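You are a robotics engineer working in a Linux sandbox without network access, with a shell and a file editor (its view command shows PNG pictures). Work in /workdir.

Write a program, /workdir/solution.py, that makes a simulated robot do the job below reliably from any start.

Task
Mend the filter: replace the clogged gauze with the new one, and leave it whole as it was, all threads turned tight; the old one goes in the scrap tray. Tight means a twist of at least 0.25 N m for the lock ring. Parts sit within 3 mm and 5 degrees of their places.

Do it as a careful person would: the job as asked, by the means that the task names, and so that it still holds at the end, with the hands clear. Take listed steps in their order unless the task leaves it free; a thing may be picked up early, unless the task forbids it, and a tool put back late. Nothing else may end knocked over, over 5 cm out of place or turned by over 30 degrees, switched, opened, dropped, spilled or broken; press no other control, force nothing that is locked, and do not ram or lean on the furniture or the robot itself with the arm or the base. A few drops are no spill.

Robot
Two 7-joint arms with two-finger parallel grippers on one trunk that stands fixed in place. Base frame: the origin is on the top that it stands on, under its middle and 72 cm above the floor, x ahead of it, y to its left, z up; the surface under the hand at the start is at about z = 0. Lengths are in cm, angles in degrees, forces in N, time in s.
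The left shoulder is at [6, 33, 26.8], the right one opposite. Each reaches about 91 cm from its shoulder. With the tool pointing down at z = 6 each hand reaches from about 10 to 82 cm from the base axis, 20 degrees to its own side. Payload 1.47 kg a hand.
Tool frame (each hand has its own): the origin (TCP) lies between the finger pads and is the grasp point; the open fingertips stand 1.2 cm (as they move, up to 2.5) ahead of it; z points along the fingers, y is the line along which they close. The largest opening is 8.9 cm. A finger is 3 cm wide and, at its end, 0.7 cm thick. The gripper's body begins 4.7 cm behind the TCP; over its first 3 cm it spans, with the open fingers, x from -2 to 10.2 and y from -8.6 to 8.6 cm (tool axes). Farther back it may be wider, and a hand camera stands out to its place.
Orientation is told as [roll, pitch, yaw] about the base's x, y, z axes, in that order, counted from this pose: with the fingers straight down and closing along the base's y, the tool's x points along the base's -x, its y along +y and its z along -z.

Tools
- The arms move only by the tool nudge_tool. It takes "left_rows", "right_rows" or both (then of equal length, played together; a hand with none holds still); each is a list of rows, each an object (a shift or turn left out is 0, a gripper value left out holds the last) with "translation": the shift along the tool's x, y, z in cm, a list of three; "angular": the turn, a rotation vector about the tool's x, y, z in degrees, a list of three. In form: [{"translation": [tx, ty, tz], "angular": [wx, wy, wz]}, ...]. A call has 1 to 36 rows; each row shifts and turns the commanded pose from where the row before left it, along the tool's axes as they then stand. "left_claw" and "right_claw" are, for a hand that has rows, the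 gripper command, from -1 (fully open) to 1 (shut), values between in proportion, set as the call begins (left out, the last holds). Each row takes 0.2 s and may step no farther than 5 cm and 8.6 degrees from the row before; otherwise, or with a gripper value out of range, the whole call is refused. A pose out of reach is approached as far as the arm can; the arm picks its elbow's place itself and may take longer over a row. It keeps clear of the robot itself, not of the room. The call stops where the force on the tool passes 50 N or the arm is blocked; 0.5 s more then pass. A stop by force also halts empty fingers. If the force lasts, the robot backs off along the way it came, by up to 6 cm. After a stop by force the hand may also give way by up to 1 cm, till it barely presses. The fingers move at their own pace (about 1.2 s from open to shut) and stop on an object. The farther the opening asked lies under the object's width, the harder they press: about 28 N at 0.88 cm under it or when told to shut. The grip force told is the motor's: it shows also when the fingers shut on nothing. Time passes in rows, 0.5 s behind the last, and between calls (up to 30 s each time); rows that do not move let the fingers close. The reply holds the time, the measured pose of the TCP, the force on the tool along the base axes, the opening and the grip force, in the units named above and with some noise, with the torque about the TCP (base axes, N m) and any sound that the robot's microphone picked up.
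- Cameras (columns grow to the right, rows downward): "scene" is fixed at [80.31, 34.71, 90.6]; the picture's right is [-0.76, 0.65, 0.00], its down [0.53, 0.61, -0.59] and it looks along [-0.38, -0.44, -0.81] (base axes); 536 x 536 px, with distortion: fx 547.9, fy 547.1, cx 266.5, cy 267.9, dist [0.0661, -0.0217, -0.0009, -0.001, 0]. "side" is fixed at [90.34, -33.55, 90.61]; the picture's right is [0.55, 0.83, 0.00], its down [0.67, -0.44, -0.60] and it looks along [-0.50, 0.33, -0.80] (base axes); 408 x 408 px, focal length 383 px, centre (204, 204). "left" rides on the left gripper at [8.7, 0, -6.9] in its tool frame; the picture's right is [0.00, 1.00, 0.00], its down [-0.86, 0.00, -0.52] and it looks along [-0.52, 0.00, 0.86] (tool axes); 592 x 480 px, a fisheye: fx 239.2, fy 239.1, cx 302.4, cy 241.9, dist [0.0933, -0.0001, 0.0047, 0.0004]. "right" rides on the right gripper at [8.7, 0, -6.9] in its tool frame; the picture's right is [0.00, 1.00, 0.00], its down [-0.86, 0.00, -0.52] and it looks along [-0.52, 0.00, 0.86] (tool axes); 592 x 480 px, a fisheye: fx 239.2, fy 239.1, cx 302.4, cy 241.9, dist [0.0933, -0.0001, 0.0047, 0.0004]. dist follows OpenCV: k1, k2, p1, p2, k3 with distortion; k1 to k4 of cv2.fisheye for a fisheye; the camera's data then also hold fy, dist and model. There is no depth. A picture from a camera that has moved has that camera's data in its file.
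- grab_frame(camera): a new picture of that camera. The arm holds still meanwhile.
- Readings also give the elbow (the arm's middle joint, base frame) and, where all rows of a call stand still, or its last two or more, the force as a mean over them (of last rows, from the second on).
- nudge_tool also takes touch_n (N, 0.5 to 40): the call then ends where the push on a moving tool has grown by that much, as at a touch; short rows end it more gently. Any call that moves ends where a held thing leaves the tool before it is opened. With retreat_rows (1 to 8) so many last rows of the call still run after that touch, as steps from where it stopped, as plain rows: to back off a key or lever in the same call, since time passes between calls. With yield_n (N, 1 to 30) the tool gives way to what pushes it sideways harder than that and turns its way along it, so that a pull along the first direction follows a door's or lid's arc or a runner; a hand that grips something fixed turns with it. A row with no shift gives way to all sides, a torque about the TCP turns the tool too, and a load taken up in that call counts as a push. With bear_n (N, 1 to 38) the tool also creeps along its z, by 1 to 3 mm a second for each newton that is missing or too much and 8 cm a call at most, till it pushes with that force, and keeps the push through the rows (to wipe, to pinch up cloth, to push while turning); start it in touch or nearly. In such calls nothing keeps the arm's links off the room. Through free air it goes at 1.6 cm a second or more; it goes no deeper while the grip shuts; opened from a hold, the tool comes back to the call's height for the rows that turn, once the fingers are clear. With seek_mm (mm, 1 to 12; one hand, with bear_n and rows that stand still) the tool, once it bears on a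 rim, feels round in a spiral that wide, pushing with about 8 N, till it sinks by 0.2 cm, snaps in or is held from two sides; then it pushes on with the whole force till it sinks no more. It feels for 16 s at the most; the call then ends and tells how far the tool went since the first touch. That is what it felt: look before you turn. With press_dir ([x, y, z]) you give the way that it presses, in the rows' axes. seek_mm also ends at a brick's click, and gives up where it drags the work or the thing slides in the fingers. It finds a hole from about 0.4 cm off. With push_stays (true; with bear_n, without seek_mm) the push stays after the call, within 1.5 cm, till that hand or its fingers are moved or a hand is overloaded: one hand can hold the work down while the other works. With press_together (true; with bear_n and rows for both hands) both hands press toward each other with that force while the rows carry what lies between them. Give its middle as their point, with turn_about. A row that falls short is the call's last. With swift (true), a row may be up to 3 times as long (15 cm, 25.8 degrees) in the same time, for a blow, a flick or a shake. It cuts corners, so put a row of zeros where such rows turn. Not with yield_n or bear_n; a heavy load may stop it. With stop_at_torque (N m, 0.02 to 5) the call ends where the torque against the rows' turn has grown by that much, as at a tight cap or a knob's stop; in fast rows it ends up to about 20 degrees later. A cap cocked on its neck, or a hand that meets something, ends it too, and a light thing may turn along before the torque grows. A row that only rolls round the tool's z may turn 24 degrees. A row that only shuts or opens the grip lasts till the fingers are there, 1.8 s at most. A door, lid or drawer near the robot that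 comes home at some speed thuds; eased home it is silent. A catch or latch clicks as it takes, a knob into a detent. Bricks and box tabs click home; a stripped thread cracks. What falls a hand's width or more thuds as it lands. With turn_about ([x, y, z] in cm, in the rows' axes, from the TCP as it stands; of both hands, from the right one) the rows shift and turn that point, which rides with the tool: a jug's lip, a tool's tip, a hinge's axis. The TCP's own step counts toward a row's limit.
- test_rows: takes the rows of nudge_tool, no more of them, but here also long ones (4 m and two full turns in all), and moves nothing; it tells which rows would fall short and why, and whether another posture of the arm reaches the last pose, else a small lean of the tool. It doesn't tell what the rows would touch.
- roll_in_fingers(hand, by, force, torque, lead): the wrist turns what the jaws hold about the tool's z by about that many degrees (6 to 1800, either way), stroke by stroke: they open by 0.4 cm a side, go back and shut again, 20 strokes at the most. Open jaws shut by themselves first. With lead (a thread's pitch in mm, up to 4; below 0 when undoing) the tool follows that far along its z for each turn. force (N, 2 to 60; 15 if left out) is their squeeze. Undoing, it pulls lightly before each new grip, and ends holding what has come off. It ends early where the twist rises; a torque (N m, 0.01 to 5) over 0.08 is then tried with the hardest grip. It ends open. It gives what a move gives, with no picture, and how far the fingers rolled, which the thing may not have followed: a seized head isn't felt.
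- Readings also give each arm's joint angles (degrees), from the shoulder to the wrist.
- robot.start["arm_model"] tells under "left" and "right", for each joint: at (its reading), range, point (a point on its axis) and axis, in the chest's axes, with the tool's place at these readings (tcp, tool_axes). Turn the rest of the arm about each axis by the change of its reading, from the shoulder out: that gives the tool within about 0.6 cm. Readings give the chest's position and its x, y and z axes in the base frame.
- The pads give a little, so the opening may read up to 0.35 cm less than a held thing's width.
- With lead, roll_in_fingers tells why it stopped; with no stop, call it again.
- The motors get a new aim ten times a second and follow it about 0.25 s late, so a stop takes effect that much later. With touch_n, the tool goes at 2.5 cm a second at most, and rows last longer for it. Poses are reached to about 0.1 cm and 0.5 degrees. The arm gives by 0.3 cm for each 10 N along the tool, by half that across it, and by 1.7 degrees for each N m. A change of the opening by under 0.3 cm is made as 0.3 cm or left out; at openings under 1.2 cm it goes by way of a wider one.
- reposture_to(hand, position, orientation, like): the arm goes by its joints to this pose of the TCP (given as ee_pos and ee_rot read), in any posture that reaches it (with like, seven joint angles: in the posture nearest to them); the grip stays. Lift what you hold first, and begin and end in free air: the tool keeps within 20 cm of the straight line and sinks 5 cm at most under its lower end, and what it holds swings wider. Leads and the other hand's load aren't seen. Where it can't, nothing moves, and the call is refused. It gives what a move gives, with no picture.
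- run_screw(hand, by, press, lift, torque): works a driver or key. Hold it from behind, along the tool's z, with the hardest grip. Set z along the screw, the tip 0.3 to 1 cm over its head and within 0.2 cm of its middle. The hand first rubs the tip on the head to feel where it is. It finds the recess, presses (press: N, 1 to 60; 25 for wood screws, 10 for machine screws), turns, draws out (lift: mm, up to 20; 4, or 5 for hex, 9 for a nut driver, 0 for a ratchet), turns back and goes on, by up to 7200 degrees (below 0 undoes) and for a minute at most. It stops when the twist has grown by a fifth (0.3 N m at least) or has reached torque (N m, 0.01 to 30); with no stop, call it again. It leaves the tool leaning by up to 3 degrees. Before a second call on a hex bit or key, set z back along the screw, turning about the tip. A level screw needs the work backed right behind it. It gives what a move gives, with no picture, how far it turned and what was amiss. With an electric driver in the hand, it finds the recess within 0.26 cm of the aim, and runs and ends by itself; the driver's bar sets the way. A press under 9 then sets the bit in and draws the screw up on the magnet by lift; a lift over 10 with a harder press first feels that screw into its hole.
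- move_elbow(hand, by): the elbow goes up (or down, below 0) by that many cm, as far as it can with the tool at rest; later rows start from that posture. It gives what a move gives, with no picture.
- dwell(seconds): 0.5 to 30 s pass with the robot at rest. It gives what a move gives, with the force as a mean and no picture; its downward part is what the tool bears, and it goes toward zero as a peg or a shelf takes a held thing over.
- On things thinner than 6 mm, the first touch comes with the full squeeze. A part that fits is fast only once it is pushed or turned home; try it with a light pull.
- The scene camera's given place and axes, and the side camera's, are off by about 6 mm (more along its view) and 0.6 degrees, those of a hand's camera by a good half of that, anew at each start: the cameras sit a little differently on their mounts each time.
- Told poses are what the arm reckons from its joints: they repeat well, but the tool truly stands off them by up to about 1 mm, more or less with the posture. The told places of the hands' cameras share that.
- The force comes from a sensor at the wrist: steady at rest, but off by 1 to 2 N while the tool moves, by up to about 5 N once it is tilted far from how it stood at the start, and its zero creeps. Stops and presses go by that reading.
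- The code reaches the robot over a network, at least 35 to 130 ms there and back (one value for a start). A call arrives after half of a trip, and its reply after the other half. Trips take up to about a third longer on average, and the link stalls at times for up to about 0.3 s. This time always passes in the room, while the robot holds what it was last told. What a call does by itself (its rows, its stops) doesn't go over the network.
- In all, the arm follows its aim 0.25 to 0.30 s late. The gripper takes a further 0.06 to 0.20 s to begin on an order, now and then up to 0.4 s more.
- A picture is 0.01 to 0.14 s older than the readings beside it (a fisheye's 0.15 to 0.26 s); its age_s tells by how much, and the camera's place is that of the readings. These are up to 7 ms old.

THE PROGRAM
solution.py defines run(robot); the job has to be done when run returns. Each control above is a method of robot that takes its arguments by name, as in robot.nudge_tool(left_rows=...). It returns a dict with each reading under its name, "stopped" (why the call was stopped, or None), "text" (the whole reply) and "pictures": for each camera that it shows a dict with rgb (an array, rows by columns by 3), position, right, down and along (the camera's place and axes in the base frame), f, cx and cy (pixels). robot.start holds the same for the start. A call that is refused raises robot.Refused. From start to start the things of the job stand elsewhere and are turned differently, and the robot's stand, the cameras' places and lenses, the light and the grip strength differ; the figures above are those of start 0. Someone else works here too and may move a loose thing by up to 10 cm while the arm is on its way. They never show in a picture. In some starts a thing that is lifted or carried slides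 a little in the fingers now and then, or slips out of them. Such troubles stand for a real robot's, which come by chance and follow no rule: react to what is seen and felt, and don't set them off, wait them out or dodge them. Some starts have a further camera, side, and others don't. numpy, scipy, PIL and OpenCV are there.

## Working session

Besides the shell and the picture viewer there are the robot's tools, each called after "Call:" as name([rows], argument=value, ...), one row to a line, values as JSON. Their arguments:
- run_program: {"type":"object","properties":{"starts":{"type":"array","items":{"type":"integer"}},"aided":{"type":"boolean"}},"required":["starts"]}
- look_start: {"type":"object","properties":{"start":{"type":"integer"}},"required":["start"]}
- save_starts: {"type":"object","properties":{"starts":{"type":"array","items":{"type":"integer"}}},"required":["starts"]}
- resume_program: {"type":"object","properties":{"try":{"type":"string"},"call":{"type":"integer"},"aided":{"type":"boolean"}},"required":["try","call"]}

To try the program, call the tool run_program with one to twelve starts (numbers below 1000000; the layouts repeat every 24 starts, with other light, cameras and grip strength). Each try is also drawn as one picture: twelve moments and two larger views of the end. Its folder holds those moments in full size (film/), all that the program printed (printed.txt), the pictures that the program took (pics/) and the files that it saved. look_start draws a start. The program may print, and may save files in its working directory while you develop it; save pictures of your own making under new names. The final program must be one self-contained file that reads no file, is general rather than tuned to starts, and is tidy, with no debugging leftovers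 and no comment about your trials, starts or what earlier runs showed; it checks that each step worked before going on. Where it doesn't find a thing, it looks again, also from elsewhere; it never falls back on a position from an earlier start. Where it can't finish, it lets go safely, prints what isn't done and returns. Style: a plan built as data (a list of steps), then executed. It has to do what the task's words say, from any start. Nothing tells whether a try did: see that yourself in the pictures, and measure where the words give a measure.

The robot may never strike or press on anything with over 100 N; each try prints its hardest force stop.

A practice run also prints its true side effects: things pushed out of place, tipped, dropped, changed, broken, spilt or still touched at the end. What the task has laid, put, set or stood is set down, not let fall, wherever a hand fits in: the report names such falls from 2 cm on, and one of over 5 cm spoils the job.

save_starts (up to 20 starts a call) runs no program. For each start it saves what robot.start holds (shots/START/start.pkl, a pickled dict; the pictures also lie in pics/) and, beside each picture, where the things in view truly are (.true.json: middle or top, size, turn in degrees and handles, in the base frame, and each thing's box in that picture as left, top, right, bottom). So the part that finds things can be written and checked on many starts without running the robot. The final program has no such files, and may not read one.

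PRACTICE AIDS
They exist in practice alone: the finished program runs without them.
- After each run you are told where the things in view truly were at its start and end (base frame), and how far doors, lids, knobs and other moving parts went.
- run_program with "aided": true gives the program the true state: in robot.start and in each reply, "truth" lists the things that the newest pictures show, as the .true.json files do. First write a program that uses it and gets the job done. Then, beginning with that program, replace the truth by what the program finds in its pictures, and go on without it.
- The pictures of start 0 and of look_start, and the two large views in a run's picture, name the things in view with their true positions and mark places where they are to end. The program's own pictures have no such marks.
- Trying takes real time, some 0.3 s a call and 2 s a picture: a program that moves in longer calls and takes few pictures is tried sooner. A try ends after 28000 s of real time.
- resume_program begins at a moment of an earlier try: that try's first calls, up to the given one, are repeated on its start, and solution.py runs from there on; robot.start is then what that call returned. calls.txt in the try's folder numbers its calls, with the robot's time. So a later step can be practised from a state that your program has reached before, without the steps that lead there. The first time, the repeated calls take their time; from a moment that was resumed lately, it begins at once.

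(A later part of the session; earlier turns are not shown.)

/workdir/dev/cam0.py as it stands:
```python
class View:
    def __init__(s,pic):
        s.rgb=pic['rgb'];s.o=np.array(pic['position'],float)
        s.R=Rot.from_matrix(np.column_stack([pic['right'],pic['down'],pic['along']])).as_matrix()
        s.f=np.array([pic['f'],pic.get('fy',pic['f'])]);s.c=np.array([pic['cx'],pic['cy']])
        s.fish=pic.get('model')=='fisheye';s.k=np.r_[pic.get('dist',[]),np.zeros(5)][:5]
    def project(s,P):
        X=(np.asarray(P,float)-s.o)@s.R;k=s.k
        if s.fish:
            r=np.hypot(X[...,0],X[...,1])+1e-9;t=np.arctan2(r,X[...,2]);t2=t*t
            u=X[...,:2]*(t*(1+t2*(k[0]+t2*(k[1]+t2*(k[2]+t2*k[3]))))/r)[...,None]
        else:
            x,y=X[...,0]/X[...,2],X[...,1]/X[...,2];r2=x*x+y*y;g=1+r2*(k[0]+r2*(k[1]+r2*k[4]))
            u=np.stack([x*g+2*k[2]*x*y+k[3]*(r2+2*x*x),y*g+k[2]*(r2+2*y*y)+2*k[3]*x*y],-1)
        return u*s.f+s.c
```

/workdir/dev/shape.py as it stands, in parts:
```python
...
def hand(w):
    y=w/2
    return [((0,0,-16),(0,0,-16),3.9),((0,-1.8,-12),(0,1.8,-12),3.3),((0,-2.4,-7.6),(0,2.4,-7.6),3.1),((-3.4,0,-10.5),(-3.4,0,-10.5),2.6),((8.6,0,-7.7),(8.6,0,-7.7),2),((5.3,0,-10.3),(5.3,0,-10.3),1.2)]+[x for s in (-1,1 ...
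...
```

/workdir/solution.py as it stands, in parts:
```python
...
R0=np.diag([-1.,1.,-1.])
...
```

View /workdir/view/a.png

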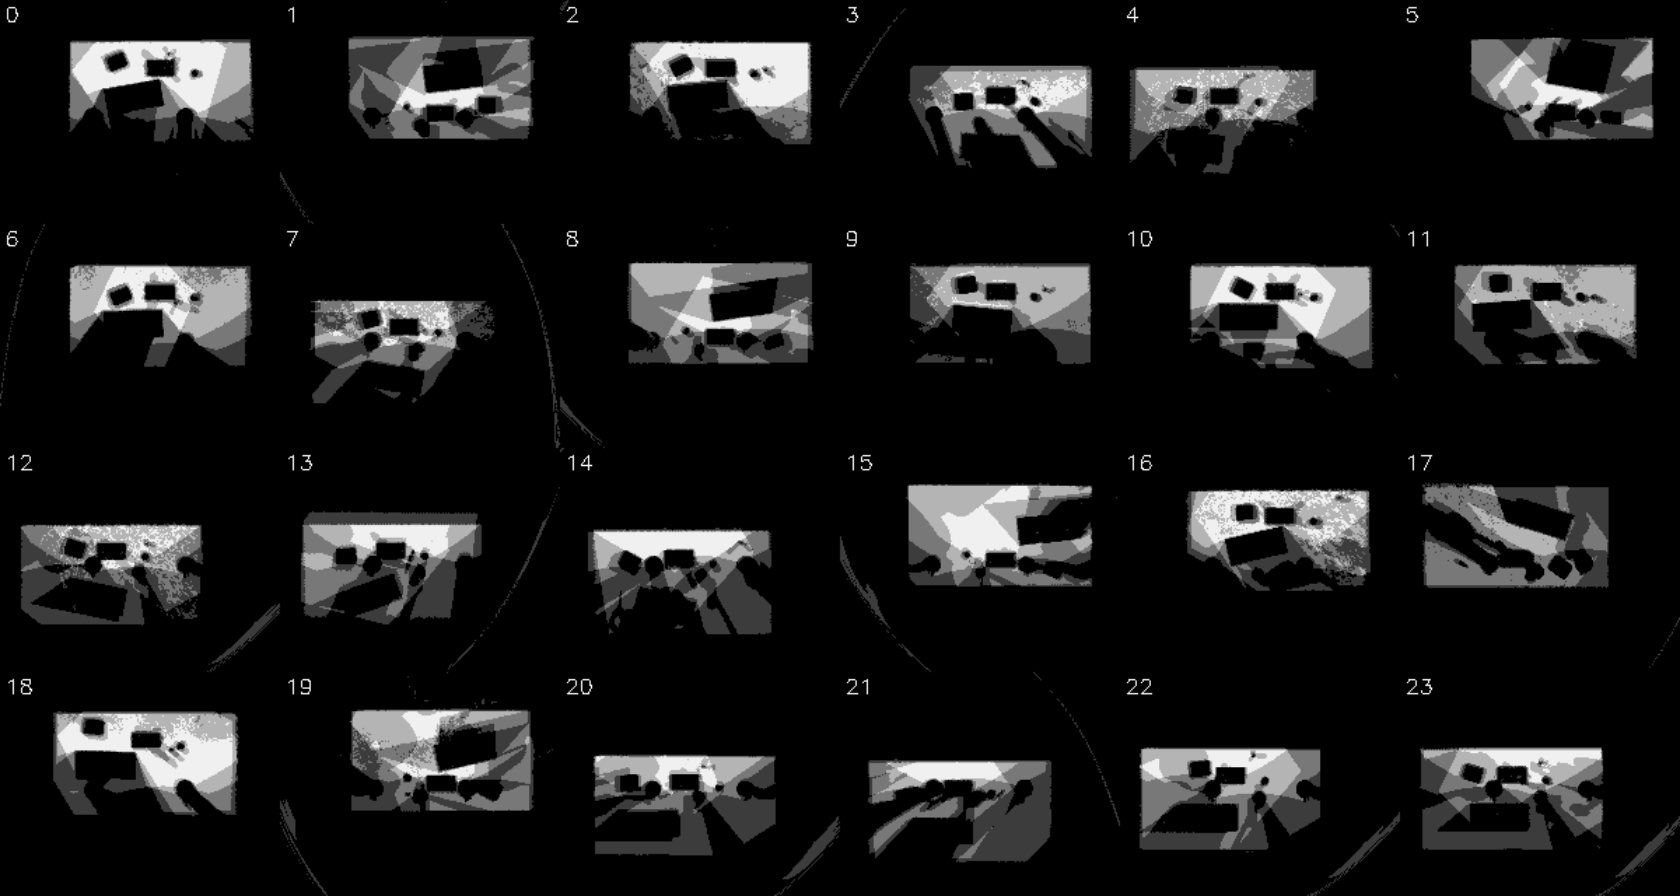

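```bash
cd /workdir; cat > src/1_body.py <<'EOF'
"""Replace the clogged gauze of the sludge filter. Lengths are in cm, angles in degrees."""
from collections import namedtuple

import cv2
import numpy as np
from scipy import ndimage, optimize
from scipy.spatial.transform import Rotation

HANDS = ("left", "right")
TOOL_DOWN = np.diag([-1.0, 1.0, -1.0])
UP = np.array([0.0, 0.0, 1.0])


class Trouble(Exception):
    """A step cannot be done."""


# ---------------------------------------------------------------- the robot's body

# Capsules (end, end, radius). Links: of the right arm stretched upright, from its shoulder.
LINK_SHAPES = [
    [((0, 0, -25), (0, 0, -13), 4.8), ((-6, 0, -23), (-6, 0, -23), 3.0)],
    [((0, 0, -9), (0, -1.5, 0), 5.2)],
    [((0, 7.2, 0), (0, 7.2, 11), 5.2), ((0, 0, 11), (0, 0, 16), 4.8)],
    [((0, 0, 20), (1, 2, 27), 4.4), ((5.3, 3, 29.3), (5.3, -2, 29.3), 4.6)],
    [((5.3, -6, 29.3), (-2.5, -6, 38), 4.5), ((-2.5, -1.5, 38), (-2.5, 0, 47), 4.5)],
    [((-2.5, -1, 51), (-2.5, -3.5, 63.5), 3.8)],
    [((-2.5, 1, 63.5), (-10.1, 1, 63.5), 4.2), ((-10.1, 0, 68.5), (-10.1, 0, 68.5), 4.2)],
]
MAST_SHAPE = [((0, 0, 1.5), (0, 0, 1.5), 5.4), ((-9, 0, 8), (5.5, 0, 8), 3.3),
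              ((0, 0, 10), (-15.5, 0, 66), 2.2), ((-15.5, 0, 66), (-15.5, 0, 80), 2.2),
              ((-13.5, -3, 82), (-13.5, 3, 82), 4.5)]


def hand_shape(width):
    """The gripper with its camera in the tool frame, at an opening."""
    shape = [((0, 0, -16), (0, 0, -16), 3.9), ((0, -1.8, -12), (0, 1.8, -12), 3.3),
             ((0, -2.4, -7.6), (0, 2.4, -7.6), 3.1), ((-3.4, 0, -10.5), (-3.4, 0, -10.5), 2.6),
             ((8.6, 0, -7.7), (8.6, 0, -7.7), 2.0), ((5.3, 0, -10.3), (5.3, 0, -10.3), 1.3)]
    for side in (-1, 1):
        knuckle, finger = side * (width / 2 + 2.8), side * (width / 2 + 0.4)
        shape += [((0, knuckle, -5.8), (0, knuckle, -5.8), 1.6), ((0, finger, -3), (0, finger, 1), 1.5)]
    return shape


def balls_of(capsules):
    """Rows (x, y, z, radius) of balls that fill capsules."""
    rows = []
    for a, b, radius in capsules:
        count = int(np.ceil(np.linalg.norm(np.subtract(b, a)) / (1.3 * radius))) + 1
        rows += [(*centre, radius) for centre in np.linspace(a, b, count)]
    return np.array(rows, float).reshape(-1, 4)


def turn(axis, degrees):
    """Rotation matrices about a unit axis, one for each angle."""
    angle = np.radians(degrees)[..., None, None]
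    cross = np.cross(np.eye(3), axis)
    return np.eye(3) + np.sin(angle) * cross + (1 - np.cos(angle)) * (cross @ cross)


def tool_axes(yaw, lean=0.0):
    """The tool's axes with its wrist leaning toward the azimuth yaw (its camera is opposite)."""
    return turn(UP, yaw) @ turn(np.array([0.0, 1.0, 0.0]), lean) @ TOOL_DOWN


def heading(degrees):
    return np.stack([np.cos(np.radians(degrees)), np.sin(np.radians(degrees))], -1)


def at_height(xy, z):
    return np.array([xy[0], xy[1], z], float)


class Arm:
    """Kinematics and shape of one arm; every method takes a batch of postures."""

    def __init__(self, start, hand):
        model = start["arm_model"][hand]
        points, axes = np.array(model["point"], float), np.array(model["axis"], float)
        tcp, tool = np.array(model["tcp"], float), np.array(model["tool_axes"], float).T
        axes /= np.linalg.norm(axes, axis=1, keepdims=True)
        for j, reading in enumerate(model["at"]):
            back, pivot = turn(axes[j], -reading), points[j].copy()
            points[j:], axes[j:] = (points[j:] - pivot) @ back.T + pivot, axes[j:] @ back.T
            tcp, tool = back @ (tcp - pivot) + pivot, back @ tool
        chest = np.array(start["chest position"], float)
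        self.points, self.axes, self.tcp = points + chest, axes, tcp + chest
        self.tool = Rotation.from_matrix(tool).as_matrix()
        self.low, self.high = np.array(model["range"], float).T
        self.mirror = np.sign(axes[0, 2])
        self.link_balls = [balls_of(shape) * (1, self.mirror, 1, 1) + (*self.points[0], 0)
                           for shape in LINK_SHAPES]

    def links(self, q):
        """Rotation and shift of the base and of each link from the upright posture."""
        q = np.atleast_2d(q)
        rot, shift = np.empty((len(q), 8, 3, 3)), np.zeros((len(q), 8, 3))
        rot[:, 0] = np.eye(3)
        for j, (axis, pivot) in enumerate(zip(self.axes, self.points)):
            rot[:, j + 1] = rot[:, j] @ turn(axis, q[:, j])
            shift[:, j + 1] = shift[:, j] + (rot[:, j] - rot[:, j + 1]) @ pivot
        return rot, shift

    def pose(self, q):
        rot, shift = self.links(q)
        return rot[:, 7] @ self.tcp + shift[:, 7], rot[:, 7] @ self.tool

    def solve(self, q, place, axes, rounds=25):
        """Postures that reach a pose from q by the least joint motion, and which of them do."""
        q = np.array(np.atleast_2d(q), float)
        for _ in range(rounds):
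            rot, shift = self.links(q)
            tcp, tool = rot[:, 7] @ self.tcp + shift[:, 7], rot[:, 7] @ self.tool
            twist = Rotation.from_matrix(axes @ tool.transpose(0, 2, 1)).as_rotvec()
            error = np.hstack([place - tcp, 30 * twist])
            size = np.linalg.norm(error, axis=1)
            if size.max() < 0.05:
                break
            spin = np.einsum("njab,jb->nja", rot[:, :7], self.axes)
            lever = tcp[:, None] - np.einsum("njab,jb->nja", rot[:, :7], self.points) - shift[:, :7]
            jacobian = np.concatenate([np.cross(spin, lever), 30 * spin], axis=2)
            damping = (0.1 + np.minimum(size, 15))[:, None, None] * np.eye(6)
            error *= (15 / np.maximum(size, 15))[:, None]
            step = jacobian @ np.linalg.solve(jacobian.transpose(0, 2, 1) @ jacobian + damping, error[..., None])
            q = np.clip(q + np.degrees(step[..., 0]), self.low, self.high)
        return q, size < 0.2

    def random_postures(self, rng, count):
        """Postures with the elbow up and the tool pointing down."""
        q = rng.uniform((-150, -70, -100, 20, 0, 0, -160), (150, 70, 100, 160, 0, 0, 160), (count, 7))
        down = -self.links(q)[0][:, 4, 2]
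        q[:, 4] = self.mirror * np.degrees(np.arctan2(down[:, 1], down[:, 0]))
        q[:, 5] = np.degrees(np.arccos(down[:, 2]))
        return q

    def balls(self, q, hand):
        """Centres, radii and link numbers of the arm's balls; hand holds those of the tool frame."""
        rot, shift = self.links(q)
        groups = self.link_balls + [np.c_[hand[:, :3] @ self.tool.T + self.tcp, hand[:, 3]]]
        centres = [g[:, :3] @ rot[:, j].transpose(0, 2, 1) + shift[:, j, None] for j, g in enumerate(groups)]
        numbers = [np.full(len(g), j) for j, g in enumerate(groups)]
        return np.concatenate(centres, axis=1), np.vstack(groups)[:, 3], np.concatenate(numbers)


def gaps(a, a_radii, b, b_radii):
    """Gaps between two sets of balls."""
    squared = (a * a).sum(-1)[..., None] + (b * b).sum(-1)[..., None, :] - 2 * a @ np.swapaxes(b, -1, -2)
    return np.sqrt(np.maximum(squared, 0)) - a_radii[:, None] - b_radii

EOF
cat > dev/e18.py <<'EOF'
import pickle,re
def R2rpy(R): return Rotation.from_matrix(R@TOOL_DOWN).as_euler('xyz',degrees=True)
def run(robot):
    A={h:Arm(robot.start,h) for h in HANDS}; rng=np.random.default_rng(0); last=robot.start; out=[]
    def mv(h,q):
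        p,R=A[h].pose(np.array(q,float))
        return robot.reposture_to(hand=h,position=p[0].tolist(),orientation=R2rpy(R[0]).tolist(),like=list(q))
    last=robot.nudge_tool(left_rows=[{}]*4,right_rows=[{}]*4,left_claw=-0.35,right_claw=-0.35)
    last=mv('left',[-60,15,0,85,0,80,0])
    for q7 in (0,90,-90):
      last=mv('right',[40,15,0,100,0,65,q7]); h='right'
      q0=np.array(last[h+'_joint angles']);p0,R0=A[h].pose(q0);p0=p0[0];R0=R0[0]
      for k in range(24):
        tgt=[(0,0),(6,33),(6,-33),(0,0)][k%4]; z=rng.choice([6,11,16,25]); az=rng.uniform(-30,30) if k%4!=2 else rng.uniform(-30,70)
        if k%4==3: az=rng.uniform(-80,70)
        if k%4==1: az=rng.uniform(-90,-20)
        a=at_height(tgt+28*heading(az),z); b=at_height(tgt+3*heading(az),z); dy=rng.uniform(-60,60)
        R1=turn(UP,dy)@R0
        rows=[{'translation':(R0.T@(a-p0)).tolist(),'angular':[0,0,-dy]}]+[{'translation':(R1.T@(b-a)/25).tolist()}]*25
        t=robot.test_rows(right_rows=rows)['text']
        out.append((q0,np.array(last['left_joint angles']),p0,R0,a,b,dy,t))
        if k<4 and q7==0: print(t)
    pickle.dump(out,open('log.pkl','wb'))
EOF
cat src/1_body.py dev/e18.py > solution.py
```

```text
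(no output)
```

Call:
run_program(starts=[4], aided=true)

```text
start 4: the program ran to its end; ended at 23 s after 77 calls; force stops 0; side effects: none; picture: runs/021_start4/film.png
truly, at the start (base frame, cm): gauze middle [34.3, 9.5, 2.9], turned -62.0 degrees; filter canister middle [21.0, 25.0, 11.3], turned 90.0 degrees; magnet rod middle [21.0, 25.0, 13.9], turned 90.0 degrees; lock ring middle [21.0, 25.0, 7.3], turned 90.0 degrees; scrap top [21.6, 52.0, 0.4], turned 83.0 degrees; magnet stand middle [17.0, 1.0, 1.5], turned 90.0 degrees; scrap tray middle [21.6, 52.0, 1.3], turned 83.0 degrees
truly, at the end (base frame, cm): gauze middle [34.3, 9.5, 2.9], turned -62.0 degrees; filter canister middle [21.0, 25.0, 11.3], turned 90.0 degrees; magnet rod middle [21.0, 25.0, 13.9], turned 90.0 degrees; lock ring middle [21.0, 25.0, 7.3], turned 90.0 degrees; scrap top [21.6, 52.0, 0.4], turned 83.0 degrees; magnet stand middle [17.0, 1.0, 1.5], turned 90.0 degrees; scrap tray middle [21.6, 52.0, 1.3], turned 83.0 degrees
every row is in reach
right hand would fall short: row 11, 12, 13, 14, 15, 16, 17, 18, 19, 20, 21, 22, 23, 24, 25, 26 (row 11: the arm would meet the other arm; short by 1.0 cm and 0.0 degrees; no clear posture reaches the last pose from here)
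right hand would fall short: row 17, 18, 19, 20, 21, 22, 23, 24, 25, 26 (row 17: the arm would meet the robot's body; short by 0.6 cm and 0.0 degrees; no clear posture reaches the last pose from here)
right hand would fall short: row 25, 26 (row 25: the arm would meet the robot's body; short by 0.8 cm and 0.0 degrees; no clear posture reaches the last pose from here)
```

```bash
cd /workdir; cat > dev/fit2.py <<'EOF'
exec(open('src/1_body.py').read())
import pickle,re
np.set_printoptions(precision=1,suppress=True,linewidth=170)
st=pickle.load(open('shots/4/start.pkl','rb'));A={h:Arm(st,h) for h in HANDS}
H=balls_of(hand_shape(6));M=balls_of(MAST_SHAPE)
for q0,ql,p0,R0,a,b,dy,t in pickle.load(open('runs/021_start4/log.pkl','rb')):
    m=re.search(r'\(row (\d+): ([^;]*); short by ([\d.]+)',t)
    q=q0
    for f in np.linspace(0,1,25)[1:]: q,ok=A['right'].solve(q,p0+(a-p0)*f,turn(UP,dy*f)@R0)
    n=(int(m[1])-1-float(m[3])) if m else 25
    if n<0: print('first row',t[-150:-50]);continue
    for f in np.linspace(0,n/25,10): q,ok=A['right'].solve(q,a+(b-a)*f,turn(UP,dy)@R0)
    c,r,l=A['right'].balls(q,H);c=c[0];cl,rl,ll=A['left'].balls(ql,H)
    s=''
    for nm,cc,rr,sel in (('mast',M[:,:3],M[:,3],l>1),('other',cl[0],rl,l>1),('own',c[l<3],r[l<3],l>4)):
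        g=gaps(c[sel],r[sel],cc,rr);i,j=np.unravel_index(g.argmin(),g.shape)
        if g.min()<6: s+=f' | {nm} {g.min():.1f} link{l[sel][i]} r{r[sel][i]} at {cc[j]}'
    print(m[2][-12:] if m else 'ok',(a+(b-a)*n/25),q[0].round(),s)
EOF
python3 dev/fit2.py | cut -c1-190
```

```text
ok [ 2.9 -0.7 25. ] [ 58. -35.  31. 140.  18.  72.  94.]  | mast 1.7 link7 r2.6 at [-6.6  0.  34. ]
he other arm [21.9 22.6 16. ] [ 61.  25.  15.  96.  -7.  60. -10.]  | other 1.9 link7 r3.3 at [12.1 29.3 26.8]
robot's body [ 15.2 -24.4  16. ] [ 42. -89.   0. 178.   0.  90.  -2.]  | own 1.5 link7 r2.6 at [  7.  -34.1  26.8]
robot's body [ 3.5  3.2 16. ] [ 78. -16.  16. 145.   6.  51. 109.]  | mast 0.2 link7 r1.5 at [-1.5  0.  15.3]
robot's body [ 7.2 -3.8 11. ] [ 65. -26.  25. 161.  16.  44.   9.]  | mast -1.3 link7 r1.5 at [5.5 0.  8. ]
he other arm [25.  22.2 25. ] [63. 22. 11. 85. -4. 74. 29.]  | other 2.4 link7 r1.6 at [12.9 30.5 32.1]
he shoulder) [ 21.8 -29.6   6. ] [ 18. -66. -16. 181. -17.  57.  38.]  | own 3.6 link6 r4.2 at [  6.5 -34.4  26.8]
robot's body [ 5.9  2.2 11. ] [ 68. -12.  23. 150.   7.  41.  27.]  | mast -1.0 link7 r1.5 at [5.5 0.  8. ]
robot's body [ 7.1 -0.9 11. ] [ 63. -19.  26. 156.  12.  42. -21.]  | mast -1.8 link7 r1.5 at [5.5 0.  8. ]
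he other arm [20.  20.4 16. ] [ 63.  20.  14. 104.  -5.  57.  21.]  | other 1.4 link7 r1.6 at [12.1 29.3 26.8]
robot's body [ 15.1 -31.6  25. ] [ 20. -89.  -4. 162.  -4. 106.  23.]  | own 1.7 link7 r1.5 at [  6.5 -34.4  26.8]
robot's body [ 3.9 -0.1 16. ] [ 66. -25.  27. 150.  14.  53.  65.]  | mast 0.4 link7 r2.6 at [-4.4  0.  26. ]
robot's body [ 6.9  3.  11. ] [ 64. -11.  25. 149.   7.  41.  -9.]  | mast -0.9 link7 r1.5 at [1.9 0.  8. ]
he other arm [17.8 18.9 11. ] [ 67.  20.  11. 112.  -5.  49.  62.]  | other 2.3 link7 r3.3 at [12.1 29.3 26.8]
robot's body [ 18.9 -32.1  16. ] [ 15. -88. -10. 178. -10.  90. -12.]  | own 1.7 link7 r2.6 at [  6.4 -34.5  26.8]
robot's body [ 4.9 -5.1 16. ] [ 62. -39.  30. 158.  22.  59.  20.]  | mast -0.0 link7 r1.6 at [-3.   0.  20.7]
robot's body [8.8 3.2 6. ] [ 64.  -1.  21. 151.   1.  31.  10.]  | mast -0.6 link7 r1.5 at [5.5 0.  8. ]
he other arm [21.8 24.4  6. ] [74. 35.  0. 97. -0. 48. 88.]  | other 0.6 link6 r4.2 at [12.9 30.5 32.1]
robot's body [ 17.3 -36.   16. ] [  2. -94. -14. 178. -14.  96. -32.]  | own 1.3 link7 r2.6 at [  6.  -34.5  26.8]
robot's body [ 3.9 -3.9 11. ] [ 60. -29.  36. 161.  24.  46.  90.]  | mast -2.5 link7 r1.5 at [5.5 0.  8. ]
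robot's body [ 3.7 -1.2 16. ] [ 62. -29.  31. 152.  18.  54.  89.]  | mast 0.1 link7 r2.6 at [-4.4  0.  26. ]
he other arm [11.  19.8 11. ] [ 67.  21.  19. 112.  -9.  49.  30.]  | other 0.4 link7 r3.9 at [12.1 29.3 26.8]
robot's body [ 10.7 -23.2  25. ] [ 53. -84.   5. 162.   5. 102.  31.]  | own 2.1 link7 r1.6 at [  7.2 -33.9  26.8]
robot's body [9.4 2.4 6. ] [ 62.  -3.  23. 152.   2.  31.  -8.]  | mast -2.4 link7 r1.5 at [5.5 0.  8. ]
robot's body [ 6.7  3.4 11. ] [ 69. -10.  20. 148.   5.  41. 135.]  | mast -2.0 link7 r1.5 at [5.5 0.  8. ]
he other arm [18.6 19.7 11. ] [ 61.  22.  17. 109.  -8.  49.  73.]  | other 2.2 link7 r3.3 at [12.1 29.3 26.8]
robot's body [ 17.4 -29.7  16. ] [ 24. -92.  -7. 179.  -7.  94.  43.]  | own 1.8 link7 r2.6 at [  6.6 -34.4  26.8]
ok [ 3. -0. 25.] [ 63. -32.  27. 140.  15.  70.  97.]  | mast 1.8 link7 r2.6 at [-6.6  0.  34. ]
robot's body [8.3 2.1 6. ] [ 65.  -4.  22. 153.   3.  30. 109.]  | mast -3.0 link7 r1.5 at [5.5 0.  8. ]
he other arm [ 7.9 19.6 11. ] [ 67.  20.  22. 113. -10.  48. 118.]  | other 1.1 link7 r3.3 at [12.1 29.3 26.8]
robot's body [ 11.3 -20.6  25. ] [ 52. -78.   8. 161.   8.  97. 163.]  | own 0.8 link7 r2.0 at [  7.2 -33.9  26.8]
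first row cm and 12.0 degrees; no clear posture reaches the last pose from here; it does with the tool turned 
robot's body [ 4.9  2.7 11. ] [ 66. -12.  26. 150.   8.  41.  89.]  | mast -2.5 link7 r1.5 at [5.5 0.  8. ]
he other arm [14.8 19.8  6. ] [ 71.  26.  10. 113.  -7.  42. 168.]  | other 0.6 link6 r4.2 at [12.1 29.3 26.8]
robot's body [ 11.4 -22.7  25. ] [ 51. -83.   5. 162.   5. 101. 131.]  | own 1.3 link7 r1.6 at [  0.4 -28.5  26.8]
ok [ 2.9 -0.7 25. ] [ 61. -34.  28. 140.  17.  71.  79.]  | mast 1.6 link7 r2.6 at [-6.6  0.  34. ]
robot's body [ 3.9  1.  16. ] [ 67. -22.  26. 149.  12.  52. 120.]  | mast 0.1 link7 r1.5 at [-1.5  0.  15.3]
he other arm [19.4 21.9  6. ] [ 94.  32. -20. 105.  15.  46. 175.]  | other 0.6 link6 r4.2 at [12.9 30.5 32.1]
he shoulder) [ 21.1 -27.1   6. ] [ 26. -66. -15. 181. -16.  57.  28.]  | own 3.6 link6 r4.2 at [  6.7 -34.3  26.8]
robot's body [ 3.1  3.2 25. ] [ 39. -33.  47. 133.  24.  72. 175.]  | mast 1.6 link7 r1.5 at [-3.7  0.  23.3]
robot's body [ 4.  -0.3 16. ] [ 65. -26.  28. 151.  15.  53.  76.]  | mast 0.3 link7 r2.6 at [-4.4  0.  26. ]
he other arm [10.2 20.1 11. ] [ 68.  21.  19. 112.  -9.  49. 173.]  | other 0.4 link7 r3.9 at [12.1 29.3 26.8]
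he shoulder) [ 22.  -35.1   6. ] [  3. -68. -28. 181. -30.  60. 103.]  | own 3.1 link6 r4.2 at [  6.1 -34.5  26.8]
ok [ 3.   0.4 25. ] [ 64. -31.  26. 139.  14.  70. 126.]  | mast 1.1 link7 r1.5 at [-3.7  0.  23.3]
robot's body [ 3.7  0.2 25. ] [ 63. -31.  26. 139.  14.  70. 157.]  | mast 0.2 link7 r1.6 at [-5.2  0.  28.7]
he other arm [22.4 22.5 25. ] [ 63.  21.  13.  87.  -5.  73. 112.]  | other 1.9 link7 r2.6 at [13.6 31.7 37.4]
robot's body [ 17.9 -31.5  16. ] [ 17. -92.  -9. 179.  -9.  94.  61.]  | own 1.2 link7 r1.6 at [  6.2 -33.7  22.3]
first row uld fall short: row 1, 26 (row 1: the arm would meet the other arm; short by 0.3 cm and 0.0 degrees;
ok [ 2.7  1.2 25. ] [ 68. -28.  23. 137.  11.  69.  10.]  | mast 0.1 link7 r1.5 at [-3.7  0.  23.3]
he other arm [14.  18.7 11. ] [ 62.  19.  20. 114.  -9.  48. -82.]  | other 1.4 link7 r3.3 at [12.1 29.3 26.8]
he shoulder) [ 22.5 -31.1   6. ] [ 13. -62. -16. 181. -17.  55. -64.]  | own 3.6 link6 r4.2 at [  6.3 -34.5  26.8]
robot's body [ 9.1 -7.4  6. ] [ 65. -23.  22. 170.  16.  32. -82.]  | mast 0.1 link7 r2.0 at [-0.7  0.  12.7]
robot's body [ 8.4 -3.5 16. ] [  60.  -33.   25.  156.   16.   55. -102.]  | mast 0.2 link7 r2.0 at [-3.7  0.  23.3]
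he other arm [14.3 16.6 25. ] [ 59.   6.  23. 107.  -2.  68. -39.]  | other 0.2 link7 r2.0 at [12.9 30.5 32.1]
robot's body [ 11.4 -20.   11. ] [  60.  -86.   12.  181.   12.   80. -104.]  | own 2.9 link7 r1.6 at [  6.  -33.   17.8]
robot's body [ 5.1 -4.2 11. ] [ 66. -28.  28. 162.  18.  45. -95.]  | mast -2.6 link7 r1.5 at [5.5 0.  8. ]
robot's body [ 5.   0.1 16. ] [ 63. -25.  28. 150.  14.  53. -31.]  | mast -0.3 link7 r1.6 at [-3.   0.  20.7]
he other arm [13.7 14.  25. ] [ 57.   1.  24. 113.  -0.  67. -11.]  | other 0.7 link7 r2.0 at [12.9 30.5 32.1]
robot's body [ 15.  -21.8  11. ] [  48.  -83.    5.  181.    5.   78. -103.]  | own 3.3 link7 r1.6 at [  6.  -33.   17.8]
first row 5, 16, 17, 18, 19, 20, 21 (row 1: the arm would meet the other arm; short by 9.8 cm and 8.0 degrees;
robot's body [ 6.6 -1.8 16. ] [ 59. -30.  29. 153.  17.  55. -12.]  | mast 0.4 link7 r1.6 at [-3.   0.  20.7]
he other arm [21.  20.4 25. ] [ 63.  16.  13.  93.  -4.  71. -13.]  | other 1.1 link7 r2.0 at [12.9 30.5 32.1]
robot's body [ 12.8 -20.7  16. ] [ 54. -82.   7. 177.   7.  85. -83.]  | own 2.0 link7 r1.6 at [  6.6 -33.4  22.3]
robot's body [ 7.  -8.6 11. ] [ 63. -41.  28. 169.  24.  50. -63.]  | mast -0.1 link7 r2.0 at [-2.2  0.  18. ]
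robot's body [ 4.2 -1.9 25. ] [  58.  -38.   29.  142.   18.   73. -112.]  | mast -0.5 link7 r2.0 at [-5.9  0.  31.3]
he other arm [ 6.1 19.5 16. ] [ 64.  16.  28. 110.  -9.  56. -66.]  | other 1.1 link7 r1.6 at [12.1 29.3 26.8]
robot's body [ 18.4 -26.1  16. ] [ 31. -82.  -2. 177.  -2.  84. -78.]  | own 1.9 link7 r1.6 at [  6.4 -33.6  22.3]
robot's body [ 4.2  1.6 25. ] [ 66. -27.  24. 137.  11.  69. -11.]  | mast 0.6 link7 r1.6 at [-5.2  0.  28.7]
robot's body [ 8.9  1.  16. ] [  59.  -22.   25.  149.   12.   52. -110.]  | mast -0.1 link7 r2.0 at [-3.7  0.  23.3]
he other arm [16.1 18.6 16. ] [ 60.  15.  20. 110.  -6.  55. -76.]  | other 1.7 link7 r3.3 at [12.1 29.3 26.8]
robot's body [ 19.8 -30.9  11. ] [ 15. -86.  -9. 181. -10.  80. -62.]  | own 3.4 link7 r1.6 at [  6.  -33.   17.8]
first row 3, 24, 25, 26 (row 1: joint 2, 4 at its end (1 is at the shoulder); short by 7.0 cm and 2.0 degrees;
```

```bash
cd /workdir; cat > dev/col.py <<'EOF'
import sys,json,glob
exec(open('dev/lib.py').read());exec(open('dev/cam0.py').read())
np.set_printoptions(precision=2,suppress=True,linewidth=150)
D={}
for s in range(24):
    st=pickle.load(open(f'shots/{s}/start.pkl','rb'))
    for c,p in st['pictures'].items():
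        v=View(p);im=cv2.GaussianBlur(v.rgb.astype(np.float32),(0,0),.8)+6;L=np.log(im)
        a=L[...,1]-L[...,0];b=L[...,1]-L[...,2]
        m=(a+b>0.2)&(a>0)&(b>0)&(a+b<0.5)&(im[...,1]>70)
        a0,b0,l0=np.median(a[m]),np.median(b[m]),np.median(L[...,1][m])
        D.setdefault('tablemode',[]).append((a0,b0,l0))
        F=np.dstack([a-a0,b-b0,L[...,1]-l0])
        D.setdefault('table',[]).extend(F[m][::2000])
        for t in json.load(open(f'shots/{s}/pics/000_{c}.true.json'))['things']:
            if 'centre' not in t: continue
            x,y,z=t['centre'];d=v.o[:2]-[x,y];d/=np.linalg.norm(d)
            P={'magnet rod':{'knob':(x,y,16.9)},'lock ring':{'ring':(x+2.8*d[0],y+2.8*d[1],8),'board':(x+3.7,y+6,1.2),'board ':(x-3.7,y+6,1.2)},'magnet stand':{'stand':(x+1.5*d[0],y+1.5*d[1],3),'standside':(x+2.4*d[0],y+2.4*d[1],1.5)},'gauze':{'gauze':(x+1.4*d[0],y+1.4*d[1],3),'ghole':(x,y,5.8)},'scrap tray':{'tray':(x,y,.4)},'filter canister':{'can':(x+2.2*d[0],y+2.2*d[1],12)}}.get(t['name'],{})
            for k,pp in P.items():
                u,w=np.round(v.project(pp)).astype(int)
                if 0<=u<F.shape[1] and 0<=w<F.shape[0]: D.setdefault(k.strip(),[]).append(F[w,u])
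for k,x in D.items():
    x=np.array(x);print(k,len(x),*[np.percentile(x[:,i],[3,15,50,85,97]) for i in range(3)])
EOF
python3 dev/col.py
```

```text
tablemode 96 [0.05 0.07 0.11 0.15 0.18] [0.13 0.16 0.19 0.23 0.26] [4.91 4.97 5.1  5.24 5.36]
table 2972 [-0.05 -0.01  0.    0.01  0.02] [-0.05 -0.02 -0.    0.02  0.09] [-0.48 -0.18 -0.    0.1   0.19]
gauze 88 [-0.13 -0.08 -0.06 -0.04  0.  ] [-0.22 -0.19 -0.15 -0.08 -0.  ] [-3.11 -0.59 -0.29 -0.12 -0.01]
ghole 84 [-0.16 -0.09 -0.01  0.22  0.38] [-0.22 -0.18 -0.07  0.42  0.88] [-3.03 -2.01 -1.49 -0.06  0.12]
can 86 [-0.15 -0.09  0.01  0.16  0.58] [-0.57 -0.26 -0.11  0.14  0.23] [-2.62 -2.05 -1.84 -1.51 -0.35]
knob 82 [-1.72 -1.63 -1.16 -0.24 -0.01] [-0.22 -0.16 -0.01  0.15  0.27] [-3.16 -1.45 -0.86 -0.29  0.1 ]
ring 88 [-0.18  0.29  0.86  1.12  1.26] [-0.78 -0.75 -0.72 -0.47 -0.08] [-2.08 -1.   -0.8  -0.68 -0.32]
board 177 [-0.41 -0.37 -0.31 -0.11  0.14] [-0.4  -0.12  0.16  0.37  0.54] [-1.94 -0.85 -0.31  0.05  0.24]
stand 64 [-0.38 -0.36 -0.34 -0.32 -0.11] [-0.2   0.18  0.23  0.32  0.54] [-2.98 -0.35 -0.14 -0.03  0.24]
standside 67 [-0.41 -0.39 -0.35 -0.15 -0.04] [-0.19  0.17  0.55  1.09  1.24] [-3.   -1.   -0.71 -0.24  0.24]
tray 60 [-0.14 -0.12 -0.11 -0.1  -0.08] [-0.23 -0.19 -0.17 -0.16 -0.15] [-0.7   0.23  0.36  0.47  0.52]
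```

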